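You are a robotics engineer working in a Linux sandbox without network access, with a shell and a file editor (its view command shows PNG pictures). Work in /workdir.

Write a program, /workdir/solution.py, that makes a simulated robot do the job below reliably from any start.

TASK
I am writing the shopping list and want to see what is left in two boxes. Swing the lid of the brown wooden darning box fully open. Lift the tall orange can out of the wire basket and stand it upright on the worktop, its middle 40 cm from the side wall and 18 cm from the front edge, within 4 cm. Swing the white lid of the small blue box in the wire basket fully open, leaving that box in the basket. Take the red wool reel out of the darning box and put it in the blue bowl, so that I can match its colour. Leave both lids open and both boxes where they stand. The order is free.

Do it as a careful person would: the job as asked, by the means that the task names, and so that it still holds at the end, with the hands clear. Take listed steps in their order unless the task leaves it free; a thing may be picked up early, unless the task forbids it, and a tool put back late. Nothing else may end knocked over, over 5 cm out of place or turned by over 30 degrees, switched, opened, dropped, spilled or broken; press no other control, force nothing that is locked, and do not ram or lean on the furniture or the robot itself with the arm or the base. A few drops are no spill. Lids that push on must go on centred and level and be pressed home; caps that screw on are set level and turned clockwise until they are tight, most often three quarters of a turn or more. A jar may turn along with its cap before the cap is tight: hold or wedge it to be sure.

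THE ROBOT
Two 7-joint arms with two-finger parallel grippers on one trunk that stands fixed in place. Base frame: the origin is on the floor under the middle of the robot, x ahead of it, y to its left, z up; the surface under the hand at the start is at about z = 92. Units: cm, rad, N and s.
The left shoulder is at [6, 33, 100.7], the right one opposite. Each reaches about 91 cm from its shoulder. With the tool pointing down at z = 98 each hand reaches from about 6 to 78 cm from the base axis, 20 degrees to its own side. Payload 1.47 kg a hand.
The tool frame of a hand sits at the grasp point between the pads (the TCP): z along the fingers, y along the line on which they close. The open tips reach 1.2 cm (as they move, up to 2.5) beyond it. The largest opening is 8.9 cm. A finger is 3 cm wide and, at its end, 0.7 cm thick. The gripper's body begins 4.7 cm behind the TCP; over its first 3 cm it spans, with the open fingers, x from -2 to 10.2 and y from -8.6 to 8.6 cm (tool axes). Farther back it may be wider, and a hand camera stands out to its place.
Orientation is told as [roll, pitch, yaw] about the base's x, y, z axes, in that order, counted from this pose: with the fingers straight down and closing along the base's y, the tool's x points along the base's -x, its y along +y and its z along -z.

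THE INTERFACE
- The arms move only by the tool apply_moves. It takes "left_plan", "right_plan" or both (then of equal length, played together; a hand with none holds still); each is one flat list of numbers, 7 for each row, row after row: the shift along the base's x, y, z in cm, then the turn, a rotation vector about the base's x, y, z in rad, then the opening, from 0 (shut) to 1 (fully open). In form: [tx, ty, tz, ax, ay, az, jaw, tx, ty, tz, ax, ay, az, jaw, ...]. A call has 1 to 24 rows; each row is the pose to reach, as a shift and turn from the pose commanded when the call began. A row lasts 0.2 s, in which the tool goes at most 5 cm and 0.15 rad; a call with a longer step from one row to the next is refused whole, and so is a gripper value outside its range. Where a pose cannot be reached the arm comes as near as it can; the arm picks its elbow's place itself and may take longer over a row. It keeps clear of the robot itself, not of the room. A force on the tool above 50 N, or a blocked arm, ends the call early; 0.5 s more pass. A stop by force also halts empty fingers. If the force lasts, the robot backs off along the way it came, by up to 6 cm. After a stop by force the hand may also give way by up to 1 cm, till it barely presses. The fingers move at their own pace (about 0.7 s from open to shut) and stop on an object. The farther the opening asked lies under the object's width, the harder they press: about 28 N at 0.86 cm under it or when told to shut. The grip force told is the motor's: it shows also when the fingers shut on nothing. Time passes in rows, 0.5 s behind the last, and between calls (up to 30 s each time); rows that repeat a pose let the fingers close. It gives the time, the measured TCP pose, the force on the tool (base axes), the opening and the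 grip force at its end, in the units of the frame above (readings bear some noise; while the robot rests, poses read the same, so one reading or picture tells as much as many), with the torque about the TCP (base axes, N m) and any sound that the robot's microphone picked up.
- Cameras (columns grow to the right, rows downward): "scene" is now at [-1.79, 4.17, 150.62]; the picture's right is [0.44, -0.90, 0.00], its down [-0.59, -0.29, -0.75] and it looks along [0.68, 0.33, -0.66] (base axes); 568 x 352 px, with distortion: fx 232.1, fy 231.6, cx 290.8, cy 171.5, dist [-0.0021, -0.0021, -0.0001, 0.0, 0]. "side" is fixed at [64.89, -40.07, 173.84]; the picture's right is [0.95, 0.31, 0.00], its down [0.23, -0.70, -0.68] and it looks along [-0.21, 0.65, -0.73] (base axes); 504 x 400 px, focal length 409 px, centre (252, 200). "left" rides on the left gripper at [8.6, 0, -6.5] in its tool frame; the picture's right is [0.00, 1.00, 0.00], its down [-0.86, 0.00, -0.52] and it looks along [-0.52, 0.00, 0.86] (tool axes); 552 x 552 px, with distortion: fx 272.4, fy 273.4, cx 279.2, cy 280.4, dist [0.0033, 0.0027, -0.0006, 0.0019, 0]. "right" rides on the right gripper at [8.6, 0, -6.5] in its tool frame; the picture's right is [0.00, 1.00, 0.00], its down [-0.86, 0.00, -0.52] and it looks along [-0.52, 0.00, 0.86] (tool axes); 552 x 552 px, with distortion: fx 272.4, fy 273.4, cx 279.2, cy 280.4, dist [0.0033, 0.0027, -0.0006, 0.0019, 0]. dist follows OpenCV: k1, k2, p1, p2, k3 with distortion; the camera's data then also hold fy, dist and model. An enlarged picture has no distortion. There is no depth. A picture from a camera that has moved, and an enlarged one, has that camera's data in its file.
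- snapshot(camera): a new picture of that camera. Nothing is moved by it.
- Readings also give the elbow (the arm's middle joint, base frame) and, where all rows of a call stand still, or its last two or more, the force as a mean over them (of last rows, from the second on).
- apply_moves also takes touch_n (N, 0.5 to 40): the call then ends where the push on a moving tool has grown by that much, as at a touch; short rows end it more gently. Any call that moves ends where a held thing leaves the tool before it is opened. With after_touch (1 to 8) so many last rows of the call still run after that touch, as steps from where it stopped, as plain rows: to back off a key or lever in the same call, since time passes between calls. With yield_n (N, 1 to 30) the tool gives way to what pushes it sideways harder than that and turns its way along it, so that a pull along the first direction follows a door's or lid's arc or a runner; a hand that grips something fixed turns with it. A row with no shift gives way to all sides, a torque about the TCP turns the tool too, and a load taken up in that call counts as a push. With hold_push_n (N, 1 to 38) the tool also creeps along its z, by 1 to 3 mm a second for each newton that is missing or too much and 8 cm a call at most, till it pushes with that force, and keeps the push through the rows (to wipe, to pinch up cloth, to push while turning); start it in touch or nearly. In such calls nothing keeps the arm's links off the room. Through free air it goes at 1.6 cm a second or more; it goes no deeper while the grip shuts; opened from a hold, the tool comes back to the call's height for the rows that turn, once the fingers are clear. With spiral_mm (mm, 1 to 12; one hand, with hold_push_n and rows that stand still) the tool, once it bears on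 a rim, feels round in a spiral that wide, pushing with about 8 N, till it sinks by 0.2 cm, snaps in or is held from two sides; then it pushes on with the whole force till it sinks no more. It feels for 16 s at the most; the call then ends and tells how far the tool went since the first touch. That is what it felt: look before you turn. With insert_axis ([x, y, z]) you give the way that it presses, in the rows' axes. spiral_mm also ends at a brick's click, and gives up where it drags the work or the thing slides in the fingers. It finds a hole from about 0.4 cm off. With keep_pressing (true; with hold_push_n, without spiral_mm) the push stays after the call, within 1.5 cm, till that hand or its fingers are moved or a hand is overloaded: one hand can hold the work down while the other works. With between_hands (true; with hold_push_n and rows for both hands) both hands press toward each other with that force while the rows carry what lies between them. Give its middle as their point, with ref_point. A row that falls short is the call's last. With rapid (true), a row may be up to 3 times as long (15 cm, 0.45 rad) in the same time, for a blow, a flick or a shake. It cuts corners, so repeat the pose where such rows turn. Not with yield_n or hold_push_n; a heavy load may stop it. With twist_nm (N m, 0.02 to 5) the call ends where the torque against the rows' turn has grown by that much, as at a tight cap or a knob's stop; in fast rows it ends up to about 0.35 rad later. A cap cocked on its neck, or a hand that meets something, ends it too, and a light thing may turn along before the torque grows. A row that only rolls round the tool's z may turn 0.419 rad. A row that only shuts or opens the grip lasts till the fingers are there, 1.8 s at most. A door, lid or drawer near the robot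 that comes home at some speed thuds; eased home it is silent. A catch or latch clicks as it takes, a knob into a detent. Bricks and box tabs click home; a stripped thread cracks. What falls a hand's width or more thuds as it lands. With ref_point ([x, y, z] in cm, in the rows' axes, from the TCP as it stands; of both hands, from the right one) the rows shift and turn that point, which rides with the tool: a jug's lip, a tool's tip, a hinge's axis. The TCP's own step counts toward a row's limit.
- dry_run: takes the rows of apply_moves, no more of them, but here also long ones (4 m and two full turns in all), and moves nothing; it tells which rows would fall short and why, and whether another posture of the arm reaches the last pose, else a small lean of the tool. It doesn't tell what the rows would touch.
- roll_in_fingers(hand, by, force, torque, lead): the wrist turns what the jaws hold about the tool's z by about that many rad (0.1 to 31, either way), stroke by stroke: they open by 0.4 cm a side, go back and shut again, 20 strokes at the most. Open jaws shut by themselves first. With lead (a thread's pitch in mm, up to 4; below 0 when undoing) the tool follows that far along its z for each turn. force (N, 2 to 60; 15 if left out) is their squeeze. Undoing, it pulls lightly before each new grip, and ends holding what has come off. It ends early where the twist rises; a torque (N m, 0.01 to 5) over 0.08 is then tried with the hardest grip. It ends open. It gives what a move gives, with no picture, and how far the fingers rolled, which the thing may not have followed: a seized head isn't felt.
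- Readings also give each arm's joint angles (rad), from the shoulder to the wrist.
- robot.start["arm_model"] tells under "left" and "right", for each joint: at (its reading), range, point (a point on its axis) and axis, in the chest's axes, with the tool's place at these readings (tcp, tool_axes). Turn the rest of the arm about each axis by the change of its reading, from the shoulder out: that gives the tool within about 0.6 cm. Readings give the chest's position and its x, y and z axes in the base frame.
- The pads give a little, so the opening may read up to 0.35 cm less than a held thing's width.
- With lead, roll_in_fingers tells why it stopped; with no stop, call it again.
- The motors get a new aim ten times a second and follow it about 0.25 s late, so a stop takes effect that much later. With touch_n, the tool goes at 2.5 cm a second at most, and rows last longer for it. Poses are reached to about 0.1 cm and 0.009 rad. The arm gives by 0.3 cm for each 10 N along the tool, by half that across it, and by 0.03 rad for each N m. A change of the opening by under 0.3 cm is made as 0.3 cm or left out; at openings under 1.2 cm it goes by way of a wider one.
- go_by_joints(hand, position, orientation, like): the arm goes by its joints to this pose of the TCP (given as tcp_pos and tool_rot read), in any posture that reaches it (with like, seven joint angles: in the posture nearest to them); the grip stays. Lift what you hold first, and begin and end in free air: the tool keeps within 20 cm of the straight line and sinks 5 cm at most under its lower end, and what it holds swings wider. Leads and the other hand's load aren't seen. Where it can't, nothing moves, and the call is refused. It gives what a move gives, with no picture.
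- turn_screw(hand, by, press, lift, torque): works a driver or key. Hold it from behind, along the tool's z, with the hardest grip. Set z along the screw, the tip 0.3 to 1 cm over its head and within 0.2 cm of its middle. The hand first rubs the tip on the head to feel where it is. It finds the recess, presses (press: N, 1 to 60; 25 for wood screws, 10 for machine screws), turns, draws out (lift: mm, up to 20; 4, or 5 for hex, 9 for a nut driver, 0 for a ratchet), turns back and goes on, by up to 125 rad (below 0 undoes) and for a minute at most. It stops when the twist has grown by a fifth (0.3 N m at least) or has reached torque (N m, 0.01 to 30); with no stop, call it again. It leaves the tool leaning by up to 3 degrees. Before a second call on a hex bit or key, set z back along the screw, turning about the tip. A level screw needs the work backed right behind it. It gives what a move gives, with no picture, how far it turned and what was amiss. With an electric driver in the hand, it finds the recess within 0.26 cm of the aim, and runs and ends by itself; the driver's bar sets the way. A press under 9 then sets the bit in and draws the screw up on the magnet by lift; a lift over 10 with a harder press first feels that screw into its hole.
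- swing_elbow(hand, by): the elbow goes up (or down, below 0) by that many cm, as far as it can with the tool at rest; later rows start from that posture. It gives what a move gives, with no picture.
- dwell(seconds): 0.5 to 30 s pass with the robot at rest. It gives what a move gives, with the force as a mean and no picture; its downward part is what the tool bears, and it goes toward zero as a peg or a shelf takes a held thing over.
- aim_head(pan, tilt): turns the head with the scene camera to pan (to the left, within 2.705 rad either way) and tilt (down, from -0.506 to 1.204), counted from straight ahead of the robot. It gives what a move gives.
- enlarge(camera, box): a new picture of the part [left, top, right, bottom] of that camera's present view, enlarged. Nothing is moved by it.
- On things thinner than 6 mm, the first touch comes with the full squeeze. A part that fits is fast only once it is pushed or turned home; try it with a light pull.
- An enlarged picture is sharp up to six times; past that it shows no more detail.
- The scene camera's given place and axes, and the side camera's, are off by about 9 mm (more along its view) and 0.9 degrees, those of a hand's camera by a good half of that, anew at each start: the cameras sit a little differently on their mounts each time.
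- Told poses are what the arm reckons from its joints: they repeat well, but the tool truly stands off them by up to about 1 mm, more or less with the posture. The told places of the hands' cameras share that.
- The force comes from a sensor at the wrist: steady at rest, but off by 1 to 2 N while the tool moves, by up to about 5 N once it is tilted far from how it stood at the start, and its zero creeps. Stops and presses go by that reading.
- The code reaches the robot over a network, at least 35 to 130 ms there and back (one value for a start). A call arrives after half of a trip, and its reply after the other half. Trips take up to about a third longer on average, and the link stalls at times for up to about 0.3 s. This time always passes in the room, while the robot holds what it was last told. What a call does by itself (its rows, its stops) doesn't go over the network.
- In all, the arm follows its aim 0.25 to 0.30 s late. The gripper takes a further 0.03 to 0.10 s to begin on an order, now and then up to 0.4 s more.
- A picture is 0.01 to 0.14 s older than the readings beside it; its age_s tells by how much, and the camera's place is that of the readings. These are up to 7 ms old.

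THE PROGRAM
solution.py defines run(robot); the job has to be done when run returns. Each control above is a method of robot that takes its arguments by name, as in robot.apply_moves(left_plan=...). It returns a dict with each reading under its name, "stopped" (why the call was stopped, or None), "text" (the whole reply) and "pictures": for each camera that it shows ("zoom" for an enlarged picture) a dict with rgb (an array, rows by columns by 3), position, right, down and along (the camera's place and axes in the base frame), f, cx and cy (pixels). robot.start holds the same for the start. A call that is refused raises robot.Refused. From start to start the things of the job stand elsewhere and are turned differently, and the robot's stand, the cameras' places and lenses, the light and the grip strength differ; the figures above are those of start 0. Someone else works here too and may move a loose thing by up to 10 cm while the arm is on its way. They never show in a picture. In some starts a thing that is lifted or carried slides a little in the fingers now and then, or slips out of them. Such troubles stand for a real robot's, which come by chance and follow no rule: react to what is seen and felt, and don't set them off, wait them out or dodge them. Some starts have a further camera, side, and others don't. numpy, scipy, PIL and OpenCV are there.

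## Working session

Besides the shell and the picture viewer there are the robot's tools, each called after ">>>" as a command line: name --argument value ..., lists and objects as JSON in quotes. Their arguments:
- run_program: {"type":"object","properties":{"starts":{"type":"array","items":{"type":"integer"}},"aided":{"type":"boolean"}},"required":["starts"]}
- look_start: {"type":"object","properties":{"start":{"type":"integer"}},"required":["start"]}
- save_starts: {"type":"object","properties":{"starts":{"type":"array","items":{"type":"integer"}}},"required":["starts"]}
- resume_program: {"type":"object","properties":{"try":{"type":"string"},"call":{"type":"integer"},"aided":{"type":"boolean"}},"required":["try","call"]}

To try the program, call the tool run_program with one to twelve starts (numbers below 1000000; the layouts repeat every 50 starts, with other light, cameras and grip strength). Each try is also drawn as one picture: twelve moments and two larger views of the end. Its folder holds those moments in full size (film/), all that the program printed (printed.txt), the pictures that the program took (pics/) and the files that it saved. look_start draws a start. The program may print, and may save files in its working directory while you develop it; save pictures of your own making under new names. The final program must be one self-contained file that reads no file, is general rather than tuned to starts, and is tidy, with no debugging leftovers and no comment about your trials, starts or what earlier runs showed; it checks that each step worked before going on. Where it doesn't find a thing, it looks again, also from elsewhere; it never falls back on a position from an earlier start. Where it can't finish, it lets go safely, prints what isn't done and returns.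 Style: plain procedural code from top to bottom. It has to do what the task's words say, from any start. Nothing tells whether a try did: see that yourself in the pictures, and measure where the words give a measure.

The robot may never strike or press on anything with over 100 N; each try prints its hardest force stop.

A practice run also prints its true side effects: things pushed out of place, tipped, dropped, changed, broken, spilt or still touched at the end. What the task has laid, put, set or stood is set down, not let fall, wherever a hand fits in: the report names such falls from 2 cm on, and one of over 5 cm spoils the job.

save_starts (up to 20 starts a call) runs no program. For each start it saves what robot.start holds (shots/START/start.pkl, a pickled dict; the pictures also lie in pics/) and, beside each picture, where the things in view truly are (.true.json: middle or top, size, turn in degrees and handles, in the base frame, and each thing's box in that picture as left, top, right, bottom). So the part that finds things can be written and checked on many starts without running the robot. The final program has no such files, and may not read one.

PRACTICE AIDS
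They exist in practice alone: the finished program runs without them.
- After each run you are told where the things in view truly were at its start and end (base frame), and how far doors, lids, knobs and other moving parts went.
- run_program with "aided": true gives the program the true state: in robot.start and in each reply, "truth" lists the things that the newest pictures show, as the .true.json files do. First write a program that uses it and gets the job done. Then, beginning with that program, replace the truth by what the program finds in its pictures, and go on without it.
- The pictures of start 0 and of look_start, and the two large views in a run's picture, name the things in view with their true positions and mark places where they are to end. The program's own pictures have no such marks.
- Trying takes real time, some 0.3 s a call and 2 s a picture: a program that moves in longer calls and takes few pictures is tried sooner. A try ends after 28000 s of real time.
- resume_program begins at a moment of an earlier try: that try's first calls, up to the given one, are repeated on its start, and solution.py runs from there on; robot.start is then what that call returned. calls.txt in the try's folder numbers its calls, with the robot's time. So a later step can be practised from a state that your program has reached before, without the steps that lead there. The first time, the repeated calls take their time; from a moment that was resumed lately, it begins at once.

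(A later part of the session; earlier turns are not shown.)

>>> run_program --starts '[13,10,30,5,14,9,46,19]'

```text
start 13: the program ran to its end; ended at 209 s after 161 calls; force stops 0; side effects: none; picture: runs/017_start13/film.png
truly, at the start (base frame, cm): darning box lid middle [46.6, 9.4, 99.4], turned to -0.0 degrees (shut 0.0, open 105.0); deodorant can middle [74.6, 53.5, 102.5], turned -40.0 degrees; corner worktop top [45.0, 25.0, 92.0], turned -90.0 degrees; cotton bud box lid middle [67.1, 60.3, 99.9], turned to 24.3 degrees (shut 0.0, open 110.0); wool bowl top [61.0, 29.4, 92.5], turned -90.0 degrees; darning box middle [47.0, 9.4, 95.5], turned -90.0 degrees
truly, at the end (base frame, cm): darning box lid middle [57.0, 9.3, 106.7], turned to 105.0 degrees (shut 0.0, open 105.0); deodorant can middle [40.3, 36.1, 102.1], turned -25.0 degrees; corner worktop top [45.0, 25.0, 92.0], turned -90.0 degrees; cotton bud box lid middle [73.6, 60.4, 101.6], turned to 110.0 degrees (shut 0.0, open 110.0); darning wool reel middle [61.2, 29.6, 93.3], turned -105.0 degrees; wool bowl top [61.0, 29.4, 92.5], turned -90.0 degrees; deodorant can button middle [40.3, 36.1, 113.0], slid to -0.0 (shut 0.0, open 0.3); darning box middle [47.2, 9.4, 95.5], turned -90.0 degrees; darning wool reel middle [44.1, 11.9, 93.3], turned 58.0 degrees; darning wool reel middle [44.0, 6.5, 93.3], turned -19.0 degrees; darning wool reel middle [50.4, 11.9, 93.3], turned -122.0 degrees; darning wool reel middle [50.4, 6.7, 93.3], turned -14.0 degrees; darning wool reel middle [43.9, 17.7, 93.3], turned -123.0 degrees; darning wool reel middle [50.4, 17.7, 93.3], turned -41.0 degrees; darning wool reel middle [50.3, 0.9, 93.3], turned -140.0 degrees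; hand soap bottle pump middle [80.2, 7.3, 108.4], slid to -0.0 (shut 0.0, open 1.3)
truly, parts that move: darning box lid turns from 0 (shut) to 105 (open) degrees: -0 at the start, -0 to 105 on the way, 105 at the end; cotton bud box lid turns from 0 (shut) to 110 (open) degrees: 24.3 at the start, 24.3 to 110 on the way, 110 at the end; deodorant can button slides from 0 (shut) to 3 (open) mm: -0 at the start, -0 to -0 on the way, -0 at the end; hand soap bottle pump slides from 0 (shut) to 13 (open) mm: -0 at the start, -0 to -0 on the way, -0 at the end; air freshener can button slides from 0 (shut) to 3 (open) mm: -0 at the start, -0 to -0 on the way, -0 at the end
Done.

start 10: the program ran to its end; ended at 175 s after 139 calls; force stops 0; side effects: none; picture: runs/017_start10/film.png
truly, at the start (base frame, cm): darning box lid middle [56.6, 7.0, 99.4], turned to -0.0 degrees (shut 0.0, open 105.0); deodorant can middle [84.6, 51.1, 102.5], turned -40.0 degrees; corner worktop top [55.0, 25.0, 92.0], turned -90.0 degrees; cotton bud box lid middle [77.1, 57.9, 99.9], turned to 24.3 degrees (shut 0.0, open 110.0); wool bowl top [71.0, 27.0, 92.5], turned -90.0 degrees; darning box middle [57.0, 7.0, 95.5], turned -90.0 degrees
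truly, at the end (base frame, cm): darning box lid middle [67.0, 6.9, 106.7], turned to 105.0 degrees (shut 0.0, open 105.0); deodorant can middle [50.1, 34.3, 102.1], turned -28.0 degrees; corner worktop top [55.0, 25.0, 92.0], turned -90.0 degrees; cotton bud box lid middle [83.6, 58.0, 101.6], turned to 110.0 degrees (shut 0.0, open 110.0); darning wool reel middle [71.0, 27.1, 93.3], turned -104.0 degrees; wool bowl top [71.0, 27.0, 92.5], turned -90.0 degrees; deodorant can button middle [50.1, 34.3, 113.0], slid to -0.0 (shut 0.0, open 0.3); darning box middle [57.2, 7.0, 95.5], turned -90.0 degrees; darning wool reel middle [54.1, 9.6, 93.3], turned 58.0 degrees; darning wool reel middle [54.1, 4.2, 93.3], turned -19.0 degrees; darning wool reel middle [60.4, 9.6, 93.3], turned -122.0 degrees; darning wool reel middle [60.5, 4.4, 93.3], turned -14.0 degrees; darning wool reel middle [54.0, 15.4, 93.3], turned -123.0 degrees; darning wool reel middle [60.5, 15.3, 93.3], turned -41.0 degrees; darning wool reel middle [60.3, -1.5, 93.3], turned -140.0 degrees; hand soap bottle pump middle [90.2, 7.3, 108.4], slid to -0.0 (shut 0.0, open 1.3)
truly, parts that move: darning box lid turns from 0 (shut) to 105 (open) degrees: -0 at the start, -0 to 105 on the way, 105 at the end; cotton bud box lid turns from 0 (shut) to 110 (open) degrees: 24.3 at the start, 24.3 to 110 on the way, 110 at the end; deodorant can button slides from 0 (shut) to 3 (open) mm: -0 at the start, -0 to -0 on the way, -0 at the end; hand soap bottle pump slides from 0 (shut) to 13 (open) mm: -0 at the start, -0 to -0 on the way, -0 at the end; tap lever turns from 0 (shut) to 28 (open) degrees: -0 at the start, -0 to -0 on the way, -0 at the end; air freshener can button slides from 0 (shut) to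 3 (open) mm: -0 at the start, -0 to -0 on the way, -0 at the end
Done.

start 30: the program ran to its end; ended at 226 s after 179 calls; force stops 0; side effects: none; picture: runs/017_start30/film.png
truly, at the start (base frame, cm): darning box lid middle [56.6, -1.7, 99.4], turned to -0.0 degrees (shut 0.0, open 105.0); deodorant can middle [84.6, 42.4, 102.5], turned -40.0 degrees; corner worktop top [55.0, 20.0, 92.0], turned -90.0 degrees; cotton bud box lid middle [77.1, 49.2, 99.9], turned to 24.3 degrees (shut 0.0, open 110.0); wool bowl top [71.0, 18.3, 92.5], turned -90.0 degrees; darning box middle [57.0, -1.7, 95.5], turned -90.0 degrees
truly, at the end (base frame, cm): darning box lid middle [67.0, -1.8, 106.7], turned to 105.0 degrees (shut 0.0, open 105.0); deodorant can middle [49.7, 29.5, 102.1], turned -28.0 degrees; corner worktop top [55.0, 20.0, 92.0], turned -90.0 degrees; cotton bud box lid middle [83.6, 49.3, 101.6], turned to 110.0 degrees (shut 0.0, open 110.0); darning wool reel middle [71.0, 18.5, 93.3], turned -105.0 degrees; wool bowl top [71.0, 18.3, 92.5], turned -90.0 degrees; darning box middle [57.2, -1.7, 95.5], turned -90.0 degrees; darning wool reel middle [54.1, 0.9, 93.3], turned 58.0 degrees; darning wool reel middle [54.0, -4.4, 93.3], turned -19.0 degrees; darning wool reel middle [60.4, 0.8, 93.3], turned -122.0 degrees; darning wool reel middle [60.5, -4.4, 93.3], turned -14.0 degrees; darning wool reel middle [54.0, 6.7, 93.3], turned -123.0 degrees; deodorant can button middle [49.7, 29.5, 113.0], slid to -0.0 (shut 0.0, open 0.3); darning wool reel middle [60.5, 6.6, 93.3], turned -41.0 degrees; darning wool reel middle [60.3, -10.2, 93.3], turned -140.0 degrees; hand soap bottle pump middle [90.2, 2.3,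 108.4], slid to -0.0 (shut 0.0, open 1.3)
truly, parts that move: darning box lid turns from 0 (shut) to 105 (open) degrees: -0 at the start, -0 to 105 on the way, 105 at the end; cotton bud box lid turns from 0 (shut) to 110 (open) degrees: 24.3 at the start, 24.3 to 110 on the way, 110 at the end; deodorant can button slides from 0 (shut) to 3 (open) mm: -0 at the start, -0 to -0 on the way, -0 at the end; hand soap bottle pump slides from 0 (shut) to 13 (open) mm: -0 at the start, -0 to -0 on the way, -0 at the end; tap lever turns from 0 (shut) to 28 (open) degrees: -0 at the start, -0 to -0 on the way, -0 at the end; tap spout turns from 0 (shut) to -70 (open) degrees: 0 at the start, 0 to 0 on the way, 0 at the end; air freshener can button slides from 0 (shut) to 3 (open) mm: -0 at the start, -0 to -0 on the way, -0 at the end
Done.

start 5: the program ran to its end; ended at 168 s after 141 calls; force stops 0; side effects: none; picture: runs/017_start5/film.png
truly, at the start (base frame, cm): darning box lid middle [51.6, 8.6, 99.4], turned to -0.0 degrees (shut 0.0, open 105.0); deodorant can middle [79.6, 52.7, 102.5], turned -40.0 degrees; corner worktop top [50.0, 25.0, 92.0], turned -90.0 degrees; cotton bud box lid middle [72.1, 59.5, 99.9], turned to 24.3 degrees (shut 0.0, open 110.0); wool bowl top [66.0, 28.6, 92.5], turned -90.0 degrees; darning box middle [52.0, 8.6, 95.5], turned -90.0 degrees
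truly, at the end (base frame, cm): darning box lid middle [61.9, 8.5, 106.7], turned to 105.0 degrees (shut 0.0, open 105.0); deodorant can middle [45.1, 34.9, 102.1], turned -28.0 degrees; corner worktop top [50.0, 25.0, 92.0], turned -90.0 degrees; cotton bud box lid middle [78.6, 59.6, 101.6], turned to 109.9 degrees (shut 0.0, open 110.0); darning wool reel middle [66.1, 28.8, 93.3], turned -103.0 degrees; wool bowl top [66.0, 28.6, 92.5], turned -90.0 degrees; deodorant can button middle [45.1, 34.9, 113.0], slid to -0.0 (shut 0.0, open 0.3); darning box middle [52.2, 8.6, 95.5], turned -90.0 degrees; darning wool reel middle [49.0, 11.2, 93.3], turned 58.0 degrees; darning wool reel middle [49.0, 5.8, 93.3], turned -19.0 degrees; darning wool reel middle [55.3, 11.2, 93.3], turned -122.0 degrees; darning wool reel middle [55.4, 6.0, 93.3], turned -14.0 degrees; darning wool reel middle [48.9, 17.0, 93.3], turned -123.0 degrees; darning wool reel middle [55.4, 16.9, 93.3], turned -41.0 degrees; darning wool reel middle [55.2, 0.1, 93.3], turned -140.0 degrees; hand soap bottle pump middle [85.2, 7.3, 108.4], slid to -0.0 (shut 0.0, open 1.3)
truly, parts that move: darning box lid turns from 0 (shut) to 105 (open) degrees: -0 at the start, -0 to 105 on the way, 105 at the end; cotton bud box lid turns from 0 (shut) to 110 (open) degrees: 24.3 at the start, 24.3 to 110 on the way, 109.9 at the end; deodorant can button slides from 0 (shut) to 3 (open) mm: -0 at the start, -0 to -0 on the way, -0 at the end; hand soap bottle pump slides from 0 (shut) to 13 (open) mm: -0 at the start, -0 to -0 on the way, -0 at the end; tap lever turns from 0 (shut) to 28 (open) degrees: -0 at the start, -0 to -0 on the way, -0 at the end; air freshener can button slides from 0 (shut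) to 3 (open) mm: -0 at the start, -0 to -0 on the way, -0 at the end
Done.

start 14: the program ran to its end; ended at 194 s after 157 calls; force stops 0; side effects: none; picture: runs/017_start14/film.png
truly, at the start (base frame, cm): darning box lid middle [56.6, 6.2, 99.4], turned to -0.0 degrees (shut 0.0, open 105.0); deodorant can middle [84.6, 50.3, 102.5], turned -40.0 degrees; corner worktop top [55.0, 25.0, 92.0], turned -90.0 degrees; cotton bud box lid middle [77.1, 57.1, 99.9], turned to 24.3 degrees (shut 0.0, open 110.0); wool bowl top [71.0, 26.2, 92.5], turned -90.0 degrees; darning box middle [57.0, 6.2, 95.5], turned -90.0 degrees
truly, at the end (base frame, cm): darning box lid middle [67.0, 6.1, 106.7], turned to 105.0 degrees (shut 0.0, open 105.0); deodorant can middle [49.7, 34.7, 102.1], turned -28.0 degrees; corner worktop top [55.0, 25.0, 92.0], turned -90.0 degrees; cotton bud box lid middle [83.6, 57.2, 101.6], turned to 110.0 degrees (shut 0.0, open 110.0); darning wool reel middle [71.0, 26.3, 93.3], turned -104.0 degrees; wool bowl top [71.0, 26.2, 92.5], turned -90.0 degrees; deodorant can button middle [49.7, 34.7, 113.0], slid to -0.0 (shut 0.0, open 0.3); darning box middle [57.2, 6.2, 95.5], turned -90.0 degrees; darning wool reel middle [54.1, 8.8, 93.3], turned 58.0 degrees; darning wool reel middle [54.0, 3.5, 93.3], turned -20.0 degrees; darning wool reel middle [60.4, 8.7, 93.3], turned -122.0 degrees; darning wool reel middle [60.4, 3.5, 93.3], turned -14.0 degrees; darning wool reel middle [53.9, 14.6, 93.3], turned -123.0 degrees; darning wool reel middle [60.4, 14.5, 93.3], turned -41.0 degrees; darning wool reel middle [60.3, -2.3, 93.3], turned -140.0 degrees; hand soap bottle pump middle [90.2, 7.3, 108.4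], slid to -0.0 (shut 0.0, open 1.3)
truly, parts that move: darning box lid turns from 0 (shut) to 105 (open) degrees: -0 at the start, -0 to 105 on the way, 105 at the end; cotton bud box lid turns from 0 (shut) to 110 (open) degrees: 24.3 at the start, 24.3 to 110 on the way, 110 at the end; deodorant can button slides from 0 (shut) to 3 (open) mm: -0 at the start, -0 to -0 on the way, -0 at the end; hand soap bottle pump slides from 0 (shut) to 13 (open) mm: -0 at the start, -0 to -0 on the way, -0 at the end; tap lever turns from 0 (shut) to 28 (open) degrees: -0 at the start, -0 to -0 on the way, -0 at the end; air freshener can button slides from 0 (shut) to 3 (open) mm: -0 at the start, -0 to -0 on the way, -0 at the end
Done.

start 9: the program ran to its end; ended at 170 s after 140 calls; force stops 0; side effects: none; picture: runs/017_start9/film.png
truly, at the start (base frame, cm): darning box lid middle [56.6, 0.8, 99.4], turned to -0.0 degrees (shut 0.0, open 105.0); deodorant can middle [84.6, 44.9, 102.5], turned -40.0 degrees; corner worktop top [55.0, 20.0, 92.0], turned -90.0 degrees; cotton bud box lid middle [77.1, 51.7, 99.9], turned to 24.3 degrees (shut 0.0, open 110.0); wool bowl top [71.0, 20.8, 92.5], turned -90.0 degrees; darning box middle [57.0, 0.8, 95.5], turned -90.0 degrees
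truly, at the end (base frame, cm): darning box lid middle [67.0, 0.8, 106.7], turned to 105.0 degrees (shut 0.0, open 105.0); deodorant can middle [49.8, 29.6, 102.1], turned -29.0 degrees; corner worktop top [55.0, 20.0, 92.0], turned -90.0 degrees; cotton bud box lid middle [83.6, 51.8, 101.6], turned to 110.0 degrees (shut 0.0, open 110.0); darning wool reel middle [71.1, 20.8, 93.3], turned -103.0 degrees; wool bowl top [71.0, 20.8, 92.5], turned -90.0 degrees; darning box middle [57.2, 0.8, 95.5], turned -90.0 degrees; deodorant can button middle [49.8, 29.6, 113.0], slid to -0.0 (shut 0.0, open 0.3); darning wool reel middle [54.1, 3.4, 93.3], turned 58.0 degrees; darning wool reel middle [54.1, -2.0, 93.3], turned -19.0 degrees; darning wool reel middle [60.4, 3.4, 93.3], turned -122.0 degrees; darning wool reel middle [60.5, -1.8, 93.3], turned -14.0 degrees; darning wool reel middle [53.9, 9.2, 93.3], turned -123.0 degrees; darning wool reel middle [60.5, 9.1, 93.3], turned -41.0 degrees; darning wool reel middle [60.3, -7.7, 93.3], turned -140.0 degrees; hand soap bottle pump middle [90.2, 2.3, 108.4], slid to -0.0 (shut 0.0, open 1.3)
truly, parts that move: darning box lid turns from 0 (shut) to 105 (open) degrees: -0 at the start, -0 to 105 on the way, 105 at the end; cotton bud box lid turns from 0 (shut) to 110 (open) degrees: 24.3 at the start, 24.3 to 110 on the way, 110 at the end; deodorant can button slides from 0 (shut) to 3 (open) mm: -0 at the start, -0 to -0 on the way, -0 at the end; hand soap bottle pump slides from 0 (shut) to 13 (open) mm: -0 at the start, -0 to -0 on the way, -0 at the end; tap lever turns from 0 (shut) to 28 (open) degrees: -0 at the start, -0 to -0 on the way, -0 at the end; air freshener can button slides from 0 (shut) to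 3 (open) mm: -0 at the start, -0 to -0 on the way, -0 at the end
Done.

start 46: the program ran to its end; ended at 164 s after 139 calls; force stops 0; side effects: none; picture: runs/017_start46/film.png
truly, at the start (base frame, cm): darning box lid middle [56.6, 7.8, 99.4], turned to -0.0 degrees (shut 0.0, open 105.0); deodorant can middle [84.6, 51.9, 102.5], turned -40.0 degrees; corner worktop top [55.0, 25.0, 92.0], turned -90.0 degrees; cotton bud box lid middle [77.1, 58.7, 99.9], turned to 24.3 degrees (shut 0.0, open 110.0); wool bowl top [71.0, 27.8, 92.5], turned -90.0 degrees; darning box middle [57.0, 7.8, 95.5], turned -90.0 degrees
truly, at the end (base frame, cm): darning box lid middle [66.9, 7.7, 106.7], turned to 105.0 degrees (shut 0.0, open 105.0); deodorant can middle [49.8, 34.5, 102.1], turned -28.0 degrees; corner worktop top [55.0, 25.0, 92.0], turned -90.0 degrees; cotton bud box lid middle [83.6, 58.8, 101.6], turned to 110.0 degrees (shut 0.0, open 110.0); darning wool reel middle [71.1, 28.1, 93.3], turned -104.0 degrees; wool bowl top [71.0, 27.8, 92.5], turned -90.0 degrees; deodorant can button middle [49.8, 34.5, 113.0], slid to -0.0 (shut 0.0, open 0.3); darning box middle [57.2, 7.8, 95.5], turned -90.0 degrees; darning wool reel middle [54.0, 10.4, 93.3], turned 58.0 degrees; darning wool reel middle [54.0, 5.0, 93.3], turned -19.0 degrees; darning wool reel middle [60.3, 10.4, 93.3], turned -122.0 degrees; darning wool reel middle [60.4, 5.2, 93.3], turned -14.0 degrees; darning wool reel middle [53.9, 16.2, 93.3], turned -123.0 degrees; darning wool reel middle [60.4, 16.1, 93.3], turned -41.0 degrees; darning wool reel middle [60.2, -0.7, 93.3], turned -140.0 degrees; hand soap bottle pump middle [90.2, 7.3, 108.4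], slid to -0.0 (shut 0.0, open 1.3)
truly, parts that move: darning box lid turns from 0 (shut) to 105 (open) degrees: -0 at the start, -0 to 105 on the way, 105 at the end; cotton bud box lid turns from 0 (shut) to 110 (open) degrees: 24.3 at the start, 24.3 to 110 on the way, 110 at the end; hand soap bottle pump slides from 0 (shut) to 13 (open) mm: -0 at the start, -0 to -0 on the way, -0 at the end; deodorant can button slides from 0 (shut) to 3 (open) mm: -0 at the start, -0 to -0 on the way, -0 at the end; tap lever turns from 0 (shut) to 28 (open) degrees: -0 at the start, -0 to -0 on the way, -0 at the end; air freshener can button slides from 0 (shut) to 3 (open) mm: -0 at the start, -0 to -0 on the way, -0 at the end
Done.

start 19: the program ran to its end; ended at 161 s after 141 calls; force stops 0; side effects: none; picture: runs/017_start19/film.png
truly, at the start (base frame, cm): darning box lid middle [42.6, 13.0, 99.4], turned to -0.0 degrees (shut 0.0, open 105.0); deodorant can middle [70.6, 57.1, 102.5], turned -40.0 degrees; corner worktop top [45.0, 25.0, 92.0], turned -90.0 degrees; cotton bud box lid middle [63.1, 63.9, 99.9], turned to 24.3 degrees (shut 0.0, open 110.0); wool bowl top [57.0, 33.0, 92.5], turned -90.0 degrees; darning box middle [43.0, 13.0, 95.5], turned -90.0 degrees
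truly, at the end (base frame, cm): darning box lid middle [52.9, 13.0, 106.7], turned to 105.0 degrees (shut 0.0, open 105.0); deodorant can middle [40.0, 34.9, 102.1], turned -27.0 degrees; corner worktop top [45.0, 25.0, 92.0], turned -90.0 degrees; cotton bud box lid middle [69.7, 64.1, 101.6], turned to 110.0 degrees (shut 0.0, open 110.0); darning wool reel middle [57.0, 33.2, 93.3], turned -104.0 degrees; wool bowl top [57.0, 33.0, 92.5], turned -90.0 degrees; deodorant can button middle [40.0, 34.9, 113.0], slid to -0.0 (shut 0.0, open 0.3); darning box middle [43.1, 13.0, 95.5], turned -90.0 degrees; darning wool reel middle [40.0, 15.6, 93.3], turned 58.0 degrees; darning wool reel middle [40.0, 10.2, 93.3], turned -19.0 degrees; darning wool reel middle [46.3, 15.6, 93.3], turned -122.0 degrees; darning wool reel middle [46.4, 10.4, 93.3], turned -14.0 degrees; darning wool reel middle [39.8, 21.4, 93.3], turned -123.0 degrees; darning wool reel middle [46.4, 21.3, 93.3], turned -41.0 degrees; darning wool reel middle [46.3, 4.5, 93.3], turned -140.0 degrees; wool bowl middle [57.0, 33.0, 94.0], turned -90.0 degrees
truly, parts that move: darning box lid turns from 0 (shut) to 105 (open) degrees: -0 at the start, -0 to 105 on the way, 105 at the end; cotton bud box lid turns from 0 (shut) to 110 (open) degrees: 24.3 at the start, 24.3 to 110 on the way, 110 at the end; deodorant can button slides from 0 (shut) to 3 (open) mm: -0 at the start, -0 to -0 on the way, -0 at the end; air freshener can button slides from 0 (shut) to 3 (open) mm: -0 at the start, -0 to -0 on the way, -0 at the end; hand soap bottle pump slides from 0 (shut) to 13 (open) mm: -0 at the start, -0 to -0 on the way, -0 at the end
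Done.
```

```bash
cd /workdir; for s in 13 30 14 10; do echo == $s; grep -v "^[0-9.]* move .* -> True" runs/017_start$s/trace.txt | grep -v travel | awk '{ if ($2=="measure_hold") {printf "%s%s ", $4, $5} else print }' | cut -c1-420 | sed -n '7,200p'; done
```

```text
== 13
14.3 find darning box -> (1.81 [46.85, 9.79, -0.0, 0.0]) 
33.0 find darning box -> (1.47 [47.05, 9.83, -0.01, 1.83]) 
34.6 find darning box -> (1.47 [47.0, 9.83, -0.01, 1.83]) 
34.6 find_reels  -> [[50.02, 1.21, 94.1], [43.47, 1.27, 94.1], [43.73, 17.97, 94.1], [43.81, 6.82, 94.1], [50.22, 17.93, 94.1], [43.88, 12.2, 94.1], [50.16, 6.99, 94.1], [50.13, 12.15, 94.1]] 
37.7 find_reels  -> [[50.0, 1.17, 94.1], [43.5, 1.24, 94.1], [43.85, 6.72, 94.1], [43.94, 12.06, 94.1], [50.16, 6.89, 94.1], [50.16, 11.98, 94.1]] 
37.7 redness [50.0, 1.17, 94.1] -> 0.31 
37.7 redness [43.5, 1.24, 94.1] -> 0.93 
37.7 redness [43.85, 6.72, 94.1] -> 0.11 
37.7 redness [50.16, 6.89, 94.1] -> 0.08 
41.7 find_reels  -> [[43.93, 12.06, 94.1], [50.29, 17.77, 94.1], [43.8, 17.84, 94.1], [50.16, 11.98, 94.1], [43.84, 6.72, 94.1], [50.17, 6.86, 94.1]] 
41.7 redness [43.8, 17.84, 94.1] -> 0.06 
41.7 redness [50.29, 17.77, 94.1] -> -0.25 
41.7 redness [43.93, 12.06, 94.1] -> 0.09 
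41.7 redness [50.16, 11.98, 94.1] -> -0.33 
41.7 choose_reel  -> [43.5, 1.24, 94.1] (1.2s)
43.6 find_reels  -> [[43.51, 1.09, 94.1], [43.86, 6.64, 94.1], [50.01, 1.03, 94.1], [43.95, 12.03, 94.1], [50.15, 6.83, 94.1], [50.24, 17.74, 94.1], [50.13, 11.94, 94.1], [43.71, 17.78, 94.1]] 
43.6 plan_grasp [43.51, 1.09, 94.1] -> (-0.52 [43.73, 1.09, 95.16] [-0.1, 0.0, -0.99]) 
43.6 roomier_spot [43.51, 1.09, 94.1] -> [45.31, 2.09, 94.1] (1.1s)
43.6 plan_grasp [45.31, 2.09, 94.1] -> (0.17 [45.23, 2.55, 95.16] [-0.08, -0.07, -0.99]) 
59.9 find_reels  -> [[50.03, 1.04, 94.1], [43.88, 6.64, 94.1], [43.97, 12.03, 94.1], [50.17, 6.83, 94.1], [45.07, 1.81, 94.1], [50.17, 11.95, 94.1], [50.4, 17.75, 94.1], [43.73, 17.76, 94.1]] 
59.9 plan_grasp [45.07, 1.81, 94.1] -> (0.04 [45.0, 2.26, 95.16] [-0.08, -0.07, -0.99]) 
59.9 roomier_spot [45.07, 1.81, 94.1] -> [45.27, 2.01, 94.1] 
59.9 plan_grasp [45.27, 2.01, 94.1] -> (0.24 [45.2, 2.46, 95.16] [-0.08, -0.07, -0.99]) 
76.0 find_reels  -> [[50.05, 1.02, 94.1], [50.18, 6.81, 94.1], [45.43, 2.21, 94.1], [43.97, 12.01, 94.1], [43.87, 6.66, 94.1], [50.16, 11.93, 94.1], [43.73, 17.71, 94.1], [50.39, 17.73, 94.1]] 
76.0 plan_grasp [45.43, 2.21, 94.1] -> (0.04 [45.27, 2.59, 95.17] [-0.04, -0.03, -1.0]) 
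76.0 roomier_spot [45.43, 2.21, 94.1] -> [45.23, 2.01, 94.1] 
76.0 plan_grasp [45.23, 2.01, 94.1] -> (0.22 [45.16, 2.47, 95.16] [-0.08, -0.07, -0.99]) 
92.0 find_reels  -> [[50.03, 1.05, 94.1], [50.16, 6.83, 94.1], [43.87, 6.66, 94.1], [45.1, 1.91, 94.1], [43.96, 12.03, 94.1], [50.15, 11.95, 94.1], [43.73, 17.76, 94.1], [50.42, 17.76, 94.1]] 
92.0 plan_grasp [45.1, 1.91, 94.1] -> (0.11 [45.02, 2.37, 95.16] [-0.08, -0.07, -0.99]) 
100.0 take_reel  -> [0.49, 0.08, 1.12] (3.9s)
102.7 redness [45.34, 2.12, 101.6] -> 1.00 
110.3 find bowl -> (1.42 [60.52, 29.98, 0.05]) 
111.8 find bowl -> (1.23 [60.82, 29.33, -0.08]) 
115.7 move [60.42, 29.04, 94.69] -> False stopped in row 6 (left hand): the force on the tool changed by as much F [0.2, 0.2, 0.7] w 4.8  
121.7 find bowl -> (2.31 [60.74, 29.53, -0.04]) 
121.7 find_reels  -> [[60.95, 29.71, 94.1]] 
123.7 find can -> (1.59 [74.41, 53.1]) 
125.6 find can -> (1.54 [74.26, 52.65]) 
129.2 take_can  -> True 
[14.07,0.3] [14.04,0.3] [14.02,0.3] [14.01,0.3] [14.02,0.3] [14.04,0.3] [14.11,0.3] [14.0,0.29] [14.09,0.29] [14.07,0.3] [14.02,0.3] [14.07,0.29] [14.04,0.3] [13.97,0.3] [13.88,0.31] [14.09,0.29] [14.1,0.29] [14.02,0.3] [14.11,0.3] [13.95,0.31] [13.81,0.31] [14.11,0.29] [14.19,0.29] [13.87,0.31] [14.14,0.29] 168.9 move [39.7, 35.03, 100.63] -> False stopped in row 7 (left hand): the force on the tool changed by as mu
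175.9 find can -> (1.59 [40.28, 36.08]) 
182.2 find blue box -> (2.56 [66.2, 60.13, 0.01, 0.44]) 
201.2 find blue box -> (2.35 [66.4, 60.23, 0.0, 1.92]) 
206.9 find darning box -> (1.46 [47.07, 9.87, -0.01, 1.83]) 
== 30
16.9 find darning box -> (1.79 [57.3, -1.53, 0.0, 0.0]) 
35.6 find darning box -> (1.51 [57.49, -1.47, -0.01, 1.81]) 
37.2 find darning box -> (1.49 [57.52, -1.51, -0.01, 1.81]) 
37.2 find_reels  -> [[53.72, -10.13, 94.1], [60.32, -10.22, 94.1], [54.01, 6.65, 94.1], [54.08, -4.57, 94.1], [60.55, 6.6, 94.1], [60.47, 0.78, 94.1], [54.16, 0.83, 94.1], [60.48, -4.38, 94.1]] 
40.2 find_reels  -> [[60.33, -10.08, 94.1], [53.74, -10.0, 94.1], [60.48, -4.27, 94.1], [54.08, -4.44, 94.1], [54.16, 0.94, 94.1], [60.42, 0.82, 94.1]] 
40.2 redness [53.74, -10.0, 94.1] -> 1.13 
40.2 redness [60.33, -10.08, 94.1] -> 0.32 
40.2 redness [54.08, -4.44, 94.1] -> 0.22 
40.2 redness [60.48, -4.27, 94.1] -> 0.42 
44.2 find_reels  -> [[53.93, 6.59, 94.1], [60.41, 6.53, 94.1], [54.06, 0.84, 94.1], [60.33, 0.8, 94.1], [60.36, -4.29, 94.1], [54.02, -4.45, 94.1]] 
44.2 redness [53.93, 6.59, 94.1] -> 0.03 
44.2 redness [60.41, 6.53, 94.1] -> -0.80 
44.2 redness [60.33, 0.8, 94.1] -> -0.30 
44.2 redness [54.06, 0.84, 94.1] -> 0.12 
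44.2 choose_reel  -> [53.74, -10.0, 94.1] (1.1s)
46.3 find_reels  -> [[53.71, -10.07, 94.1], [60.25, -10.17, 94.1], [60.34, 6.46, 94.1], [60.42, -4.32, 94.1], [54.01, 0.79, 94.1], [60.34, 0.76, 94.1], [54.01, -4.49, 94.1], [53.83, 6.56, 94.1]] 
46.3 plan_grasp [53.71, -10.07, 94.1] -> (-0.52 [53.93, -10.07, 95.16] [-0.1, 0.0, -0.99]) 
46.3 roomier_spot [53.71, -10.07, 94.1] -> [55.51, -9.07, 94.1] (1.1s)
46.3 plan_grasp [55.51, -9.07, 94.1] -> (0.22 [55.43, -8.61, 95.16] [-0.08, -0.07, -0.99]) 
63.1 take_reel  -> None (1.5s)
68.9 find_reels  -> [] 
72.1 find darning box -> (1.55 [57.54, -1.47, -0.01, 1.81]) 
72.1 find_reels  -> [[60.36, -10.2, 94.1], [54.04, 6.65, 94.1], [60.49, 0.8, 94.1], [60.57, 6.6, 94.1], [54.2, 0.84, 94.1], [60.51, -4.37, 94.1], [54.13, -4.54, 94.1], [55.45, -9.29, 94.1]] 
75.1 find_reels  -> [[60.34, -10.06, 94.1], [60.49, -4.26, 94.1], [54.1, -4.44, 94.1], [55.44, -9.16, 94.1], [54.17, 0.93, 94.1], [60.43, 0.83, 94.1]] 
75.1 redness [60.34, -10.06, 94.1] -> 0.31 
75.1 redness [60.49, -4.26, 94.1] -> 0.37 
75.1 redness [54.1, -4.44, 94.1] -> 0.20 
75.1 redness [55.44, -9.16, 94.1] -> 0.93 
79.1 find_reels  -> [[53.91, 6.59, 94.1], [60.39, 6.52, 94.1], [54.04, 0.84, 94.1], [60.31, 0.8, 94.1], [54.01, -4.46, 94.1], [60.34, -4.29, 94.1]] 
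79.1 redness [53.91, 6.59, 94.1] -> 0.03 
79.1 redness [60.31, 0.8, 94.1] -> -0.23 
79.1 redness [60.39, 6.52, 94.1] -> -0.80 
79.1 redness [54.04, 0.84, 94.1] -> 0.20 
79.1 choose_reel  -> [55.44, -9.16, 94.1] (1.1s)
81.1 take_reel  -> None 
86.5 find_reels  -> [] 
89.7 find darning box -> (1.54 [57.51, -1.51, -0.01, 1.82]) 
89.7 find_reels  -> [[60.35, -10.21, 94.1], [54.03, 6.66, 94.1], [60.57, 6.61, 94.1], [60.51, -4.37, 94.1], [60.48, 0.8, 94.1], [54.18, 0.85, 94.1], [54.11, -4.54, 94.1], [55.43, -9.31, 94.1]] 
92.8 find_reels  -> [[60.34, -10.07, 94.1], [60.48, -4.27, 94.1], [54.09, -4.44, 94.1], [55.43, -9.16, 94.1], [54.16, 0.94, 94.1], [60.42, 0.81, 94.1]] 
92.8 redness [60.34, -10.07, 94.1] -> 0.40 
92.8 redness [60.48, -4.27, 94.1] -> 0.43 
92.8 redness [54.09, -4.44, 94.1] -> 0.23 
92.8 redness [55.43, -9.16, 94.1] -> 0.99 
96.8 find_reels  -> [[53.88, 6.58, 94.1], [60.36, 6.51, 94.1], [54.02, 0.83, 94.1], [60.28, 0.79, 94.1], [54.0, -4.46, 94.1], [60.31, -4.3, 94.1]] 
96.8 redness [53.88, 6.58, 94.1] -> 0.04 
96.8 redness [60.36, 6.51, 94.1] -> -0.79 
96.8 redness [60.28, 0.79, 94.1] -> -0.27 
96.8 redness [54.02, 0.83, 94.1] -> 0.13 
96.8 choose_reel  -> [55.43, -9.16, 94.1] (1.1s)
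98.8 find_reels  -> [[60.28, -10.16, 94.1], [60.42, -4.31, 94.1], [55.35, -9.29, 94.1], [54.02, 0.84, 94.1], [54.04, -4.44, 94.1], [60.37, 0.78, 94.1], [53.85, 6.58, 94.1], [60.59, 6.57, 94.1]] 
98.8 plan_grasp [55.35, -9.29, 94.1] -> (0.04 [55.27, -8.84, 95.16] [-0.08, -0.07, -0.99]) 
98.8 roomier_spot [55.35, -9.29, 94.1] -> [55.35, -9.09, 94.1] 
98.8 plan_grasp [55.35, -9.09, 94.1] -> (0.22 [55.27, -8.64, 95.16] [-0.08, -0.07, -0.99]) 
116.6 find_reels  -> [[60.27, -10.17, 94.1], [55.31, -8.96, 94.1], [60.43, -4.3, 94.1], [53.99, -4.26, 94.1], [54.0, 0.85, 94.1], [60.39, 0.78, 94.1], [53.82, 6.6, 94.1], [60.6, 6.61, 94.1]] 
116.6 plan_grasp [55.31, -8.96, 94.1] -> (0.27 [55.23, -8.51, 95.16] [-0.08, -0.07, -0.99]) 
124.6 take_reel  -> [0.39, 0.09, 1.12] (1.4s)
127.4 redness [55.54, -8.77, 101.6] -> 0.68 
134.8 find bowl -> (1.85 [70.89, 18.51, -0.01]) 
136.3 find bowl -> (1.68 [71.01, 18.41, -0.04]) 
140.2 move [70.68, 18.16, 94.75] -> False stopped in row 6 (left hand): the force on the tool changed by as much F [-0.2, -0.4, 0.6] w 4.8  
146.4 find bowl -> (2.69 [70.97, 18.44, -0.01]) 
146.4 find_reels  -> [[71.13, 18.54, 94.1]] 
148.2 find can -> (1.52 [84.61, 42.44]) 
150.0 find can -> (1.54 [84.56, 42.44]) 
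153.5 take_can  -> True 
[13.75,0.35] [13.75,0.34] [13.74,0.34] [13.79,0.34] [13.81,0.34] [13.79,0.34] [13.89,0.34] [13.87,0.33] [13.85,0.34] [13.78,0.34] [13.73,0.35] [13.8,0.35] [13.76,0.35] [13.71,0.35] [13.79,0.34] [13.76,0.34] [13.78,0.34] [13.75,0.34] [13.64,0.35] [13.83,0.34] [13.75,0.34] [13.76,0.35] [13.84,0.34] 186.1 move [49.67, 29.39, 100.37] -> False stopped in row 8 (left hand): the force on the tool changed by as much F [-0.6,
193.6 find can -> (1.55 [49.73, 29.61]) 
199.9 find blue box -> (2.32 [76.37, 49.13, 0.02, 0.45]) 
219.1 find blue box -> (2.23 [76.59, 49.16, 0.01, 1.94]) 
224.3 find darning box -> (1.52 [57.48, -1.44, -0.01, 1.82]) 
== 14
14.7 find darning box -> (1.84 [57.17, 6.46, -0.0, 0.0]) 
32.8 find darning box -> (1.76 [57.4, 6.41, -0.01, 1.83]) 
34.2 find darning box -> (1.79 [57.42, 6.43, -0.01, 1.83]) 
34.2 find_reels  -> [[60.4, -2.16, 94.1], [53.79, -2.1, 94.1], [54.01, 14.74, 94.1], [60.52, 3.68, 94.1], [60.55, 14.69, 94.1], [60.48, 8.88, 94.1], [54.18, 8.91, 94.1], [54.12, 3.49, 94.1]] 
37.1 find_reels  -> [[60.41, -2.2, 94.1], [53.79, -2.14, 94.1], [60.54, 3.65, 94.1], [54.12, 3.46, 94.1], [54.22, 8.86, 94.1], [60.48, 8.78, 94.1]] 
37.1 redness [60.41, -2.2, 94.1] -> 0.28 
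37.1 redness [53.79, -2.14, 94.1] -> 1.31 
37.1 redness [60.54, 3.65, 94.1] -> 0.22 
37.1 redness [54.12, 3.46, 94.1] -> 0.18 
40.9 find_reels  -> [[60.5, 14.66, 94.1], [53.97, 14.7, 94.1], [60.43, 8.87, 94.1], [54.12, 8.91, 94.1], [60.46, 3.75, 94.1], [54.08, 3.56, 94.1]] 
40.9 redness [53.97, 14.7, 94.1] -> 0.04 
40.9 redness [60.5, 14.66, 94.1] -> -0.71 
40.9 redness [60.43, 8.87, 94.1] -> -0.39 
40.9 redness [54.12, 8.91, 94.1] -> 0.06 
40.9 choose_reel  -> [53.79, -2.14, 94.1] (1.2s)
42.6 find_reels  -> [[53.78, -2.11, 94.1], [60.42, -2.18, 94.1], [54.12, 3.53, 94.1], [54.18, 8.89, 94.1], [60.48, 8.84, 94.1], [60.56, 3.73, 94.1], [60.64, 14.65, 94.1], [53.96, 14.66, 94.1]] 
42.6 plan_grasp [53.78, -2.11, 94.1] -> (-0.52 [54.01, -2.11, 95.16] [-0.1, 0.0, -0.99]) 
42.6 roomier_spot [53.78, -2.11, 94.1] -> [55.58, -1.11, 94.1] (1.3s)
42.6 plan_grasp [55.58, -1.11, 94.1] -> (0.33 [55.5, -0.65, 95.16] [-0.08, -0.07, -0.99]) 
58.6 find_reels  -> [[60.38, -2.18, 94.1], [55.25, -1.52, 94.1], [60.45, 8.82, 94.1], [60.52, 3.71, 94.1], [54.11, 3.48, 94.1], [54.15, 8.88, 94.1], [53.93, 14.65, 94.1], [60.64, 14.64, 94.1]] 
58.6 plan_grasp [55.25, -1.52, 94.1] -> (-0.04 [55.21, -1.06, 95.16] [-0.09, -0.06, -0.99]) 
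58.6 roomier_spot [55.25, -1.52, 94.1] -> [55.65, -1.12, 94.1] (1.2s)
58.6 plan_grasp [55.65, -1.12, 94.1] -> (0.24 [55.57, -0.67, 95.16] [-0.08, -0.07, -0.99]) 
74.3 find_reels  -> [[60.41, -2.15, 94.1], [60.53, 3.73, 94.1], [60.47, 8.86, 94.1], [55.78, -1.01, 94.1], [54.17, 8.92, 94.1], [54.11, 3.53, 94.1], [53.96, 14.7, 94.1], [60.65, 14.67, 94.1]] 
74.3 plan_grasp [55.78, -1.01, 94.1] -> (0.10 [55.71, -0.56, 95.16] [-0.08, -0.07, -0.99]) 
74.3 roomier_spot [55.78, -1.01, 94.1] -> [55.58, -1.01, 94.1] 
74.3 plan_grasp [55.58, -1.01, 94.1] -> (0.24 [55.51, -0.56, 95.16] [-0.08, -0.07, -0.99]) 
89.6 find_reels  -> [[60.39, -2.16, 94.1], [55.24, -0.97, 94.1], [60.52, 3.72, 94.1], [54.03, 3.61, 94.1], [60.46, 8.85, 94.1], [54.17, 8.9, 94.1], [53.96, 14.69, 94.1], [60.63, 14.66, 94.1]] 
89.6 plan_grasp [55.24, -0.97, 94.1] -> (0.17 [55.42, -0.82, 95.16] [-0.08, -0.07, -0.99]) 
97.0 take_reel  -> [0.04, 0.12, 1.09] (4.4s)
99.4 redness [55.48, -0.76, 101.6] -> 0.92 
106.4 find bowl -> (2.00 [71.0, 26.45, -0.0]) 
108.0 find bowl -> (1.64 [71.06, 26.35, -0.03]) 
111.5 move [70.81, 26.39, 94.7] -> False stopped in row 5 (left hand): the force on the tool changed by as much F [-0.1, 0.0, 0.8] w 4.81  
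117.5 find bowl -> (2.72 [71.03, 26.44, 0.0]) 
117.5 find_reels  -> [[71.09, 26.46, 94.1]] 
119.3 find can -> (1.59 [84.74, 50.61]) 
121.2 find can -> (1.58 [84.74, 50.58]) 
124.7 take_can  -> True 
[13.72,0.36] [13.7,0.36] [13.67,0.37] [13.72,0.36] [13.71,0.37] [13.71,0.36] [13.75,0.36] [13.7,0.36] [13.71,0.36] [13.69,0.36] [13.79,0.36] [13.72,0.36] [13.72,0.36] [13.73,0.37] [13.66,0.36] [13.68,0.36] [13.63,0.36] [13.71,0.36] [13.73,0.35] [13.73,0.36] [13.65,0.36] [13.72,0.36] [13.69,0.36] [13.63,0.37] 155.8 move [49.72, 34.72, 100.3] -> False stopped in row 7 (left hand): the force on the tool changed by as mu
162.5 find can -> (1.56 [49.72, 34.88]) 
168.5 find blue box -> (2.33 [76.4, 57.22, 0.02, 0.44]) 
187.3 find blue box -> (2.32 [76.67, 57.25, 0.01, 1.92]) 
192.6 find darning box -> (1.67 [57.42, 6.48, -0.01, 1.83]) 
== 10
14.3 find darning box -> (1.95 [57.28, 7.08, -0.01, 0.0]) 
32.7 find darning box -> (1.55 [57.56, 7.09, -0.01, 1.81]) 
34.2 find darning box -> (1.57 [57.56, 7.09, -0.01, 1.81]) 
34.2 find_reels  -> [[53.81, -1.45, 94.1], [60.38, -1.55, 94.1], [54.1, 15.28, 94.1], [60.62, 15.23, 94.1], [60.54, 4.27, 94.1], [54.16, 4.11, 94.1], [60.51, 9.44, 94.1], [54.25, 9.5, 94.1]] 
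37.3 find_reels  -> [[53.75, -1.16, 94.1], [60.29, -1.25, 94.1], [54.07, 4.34, 94.1], [60.43, 4.51, 94.1], [54.15, 9.68, 94.1], [60.39, 9.61, 94.1]] 
37.3 redness [53.75, -1.16, 94.1] -> 1.09 
37.3 redness [60.29, -1.25, 94.1] -> 0.45 
37.3 redness [60.43, 4.51, 94.1] -> 0.35 
37.3 redness [54.07, 4.34, 94.1] -> 0.28 
41.3 find_reels  -> [[53.91, 15.12, 94.1], [60.36, 15.04, 94.1], [54.03, 9.4, 94.1], [60.27, 9.35, 94.1], [53.98, 4.1, 94.1], [60.3, 4.25, 94.1]] 
41.3 redness [53.91, 15.12, 94.1] -> 0.04 
41.3 redness [60.36, 15.04, 94.1] -> -0.78 
41.3 redness [60.27, 9.35, 94.1] -> -0.28 
41.3 redness [54.03, 9.4, 94.1] -> 0.13 
41.3 choose_reel  -> [53.75, -1.16, 94.1] (1.2s)
43.3 find_reels  -> [[60.24, -1.52, 94.1], [53.69, -1.42, 94.1], [60.4, 15.1, 94.1], [60.39, 4.31, 94.1], [54.02, 4.13, 94.1], [54.09, 9.45, 94.1], [60.34, 9.38, 94.1], [53.87, 15.16, 94.1]] 
43.3 plan_grasp [53.69, -1.42, 94.1] -> (-0.52 [53.92, -1.42, 95.16] [-0.1, 0.0, -0.99]) 
43.3 roomier_spot [53.69, -1.42, 94.1] -> [55.49, -0.42, 94.1] (1.1s)
43.3 plan_grasp [55.49, -0.42, 94.1] -> (0.20 [55.41, 0.03, 95.16] [-0.08, -0.07, -0.99]) 
59.6 find_reels  -> [[60.24, -1.56, 94.1], [55.41, -0.65, 94.1], [60.48, 15.06, 94.1], [60.38, 4.26, 94.1], [60.35, 9.3, 94.1], [54.07, 9.4, 94.1], [54.02, 4.09, 94.1], [53.87, 15.1, 94.1]] 
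59.6 plan_grasp [55.41, -0.65, 94.1] -> (0.10 [55.33, -0.19, 95.16] [-0.08, -0.07, -0.99]) 
59.6 roomier_spot [55.41, -0.65, 94.1] -> [55.41, -0.65, 94.1] 
70.0 take_reel  -> [0.38, 0.11, 1.05] (2.4s)
72.7 redness [55.66, -0.44, 101.6] -> 0.69 
80.0 find bowl -> (1.81 [70.89, 27.37, 0.01]) 
81.5 find bowl -> (1.35 [71.01, 27.01, -0.08]) 
85.7 move [70.68, 26.79, 94.76] -> False stopped in row 6 (left hand): the force on the tool changed by as much F [-0.2, 0.0, 0.5] w 4.88  
91.8 find bowl -> (2.80 [71.05, 27.12, -0.0]) 
91.8 find_reels  -> [[71.17, 27.15, 94.1]] 
93.8 find can -> (1.53 [84.62, 50.97]) 
95.7 find can -> (1.53 [84.33, 50.8]) 
99.3 take_can  -> True 
[13.95,0.34] [13.92,0.34] [13.9,0.34] [13.88,0.34] [13.9,0.34] [13.96,0.34] [13.72,0.35] [13.98,0.33] [13.89,0.32] [13.89,0.33] [13.89,0.34] [13.88,0.34] [13.74,0.36] [13.94,0.34] [13.86,0.34] [13.85,0.34] [13.86,0.34] [13.9,0.34] [13.38,0.39] [13.89,0.34] [13.96,0.34] [13.91,0.35] [13.94,0.34] [13.96,0.34] 134.1 move [49.96, 34.08, 100.32] -> False stopped in row 7 (left hand): the force on the tool changed by as mu
141.4 find can -> (1.51 [50.09, 34.26]) 
147.8 find blue box -> (2.45 [76.56, 57.75, 0.02, 0.43]) 
167.6 find blue box -> (2.40 [76.77, 57.78, 0.02, 1.92]) 
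172.9 find darning box -> (1.63 [57.57, 7.12, -0.01, 1.81]) 
```

```bash
cd /workdir; ls runs/017_start30 runs/017_start30/pics | head -40; ls runs/017_start30/pics | wc -l; cat runs/017_start30/pics/$(ls runs/017_start30/pics | grep json | sed -n 12p); sed -n 1,60p runs/017_start30/calls.txt | cut -c1-150; cat dev/off.py | head -40
```

```text
runs/017_start30:
calls.txt
film
film.png
pics
printed.txt
solution.py
trace.txt

runs/017_start30/pics:
000_left.json
000_left.png
000_right.json
000_right.png
000_scene.json
000_scene.png
000_side.json
000_side.png
003_left.json
003_left.png
006_left.json
006_left.png
008_left.json
008_left.png
012_left.json
012_left.png
024_left.json
024_left.png
026_left.json
026_left.png
027_zoom.json
027_zoom.png
029_left.json
029_left.png
030_zoom.json
030_zoom.png
033_left.json
033_left.png
034_zoom.json
034_zoom.png
134
{"position": [56.39, 7.41, 112.81], "right": [0.9477, -0.2929, 0.1264], "down": [-0.3114, -0.7628, 0.5667], "along": [-0.0696, -0.5764, -0.8142], "f": 272.4, "cx": 279.2, "cy": 280.4, "fy": 273.4, "dist": [0.0033, 0.0027, -0.0006, 0.0019, 0], "model": "radial", "age_s": 0.048}1 1.3 s apply_moves
2 3.1 s apply_moves
3 3.2 s snapshot
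4 6.4 s go_by_joints
5 6.5 s snapshot
6 8.6 s go_by_joints
7 8.6 s snapshot
8 15.0 s go_by_joints
9 16.9 s apply_moves
10 17.0 s snapshot
11 19.7 s go_by_joints
12 21.4 s apply_moves
13 23.1 s apply_moves
14 24.2 s apply_moves
15 29.2 s apply_moves
16 31.1 s apply_moves
17 34.0 s go_by_joints
18 35.6 s apply_moves
19 35.8 s snapshot
20 37.2 s apply_moves
21 37.3 s snapshot
22 38.0 s enlarge
23 40.2 s go_by_joints
24 40.4 s snapshot
25 40.5 s enlarge
26 44.2 s go_by_joints
27 44.4 s snapshot
28 44.5 s enlarge
29 46.3 s go_by_joints
30 46.4 s snapshot
31 49.4 s apply_moves
32 51.2 s apply_moves
33 52.7 s apply_moves
34 54.7 s apply_moves
35 57.8 s apply_moves
36 59.0 s apply_moves
37 61.2 s go_by_joints
38 63.1 s apply_moves
39 63.2 s snapshot
40 65.1 s apply_moves
41 66.7 s apply_moves
42 68.9 s go_by_joints
43 69.0 s snapshot
44 70.5 s go_by_joints
45 72.1 s apply_moves
46 72.2 s snapshot
47 72.8 s enlarge
48 75.1 s go_by_joints
49 75.2 s snapshot
50 75.4 s enlarge
51 79.1 s go_by_joints
52 79.2 s snapshot
53 79.3 s enlarge
54 81.1 s go_by_joints
55 81.2 s snapshot
56 82.7 s apply_moves
57 84.2 s apply_moves
58 86.5 s go_by_joints
59 86.6 s snapshot
60 88.0 s go_by_joints
from main import *
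import pickle,time,main
np.set_printoptions(precision=2, suppress=True, linewidth=200)
for s in (10,11,13,14,30,4,7,9):
    L={t:(p,T,S) for t,p,T,S in pickle.load(open(f'/workdir/runs/015_start{s}/log.pkl','rb'))}
    def tr(t,n,k='centre'): return np.array([x[k] for tt in [t,*L] for x in L[tt][1] if x['name']==n and k in x][0])
    t0=time.time(); NOW['offset']=calibrate([L[t][0] for t in('survey2','survey','lid')]); w=np.median(L['survey2'][0]['rgb'][170:400,150:400].reshape(-1,3),0); NOW['gains']=(w.mean()/w).astype('f4')
    T={'darning box':lambda t:tr(t,'darning box')[:2],'bowl':lambda t:tr(t,'wool bowl')[:2],'can':lambda t:tr(t,'deodorant can')[:2],'blue box':lambda t:tr(t,'cotton bud box lid','pivot')[:2]-(4.7,0),'goal':lambda t:tr(t,'corner worktop','top')[:2]+(-5,10)}
    scene={}; o=[]
    for n,t,near in (('darning box','survey',0),('bowl','survey',0),('blue box','survey2',0),('can','survey2',0),('goal','survey2',0),('darning box','lid',1),('darning box','top',1),('bowl','bowl',1),('bowl','bowl2',1),('can','can',1),('can','can2',1),('blue box','cotton',1),('blue box','cend',1)):
        sure,p=find(develop(L[t][0]),scene,n,scene[n] if near else None); scene[n]=p
        o.append('%s %.1f %s'%(t,sure,np.round(np.r_[p[:2]-T[n](t),np.degrees(p[2:])],1).tolist()))
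    print(s,' | '.join(o),'%.0fs'%(time.time()-t0))
```

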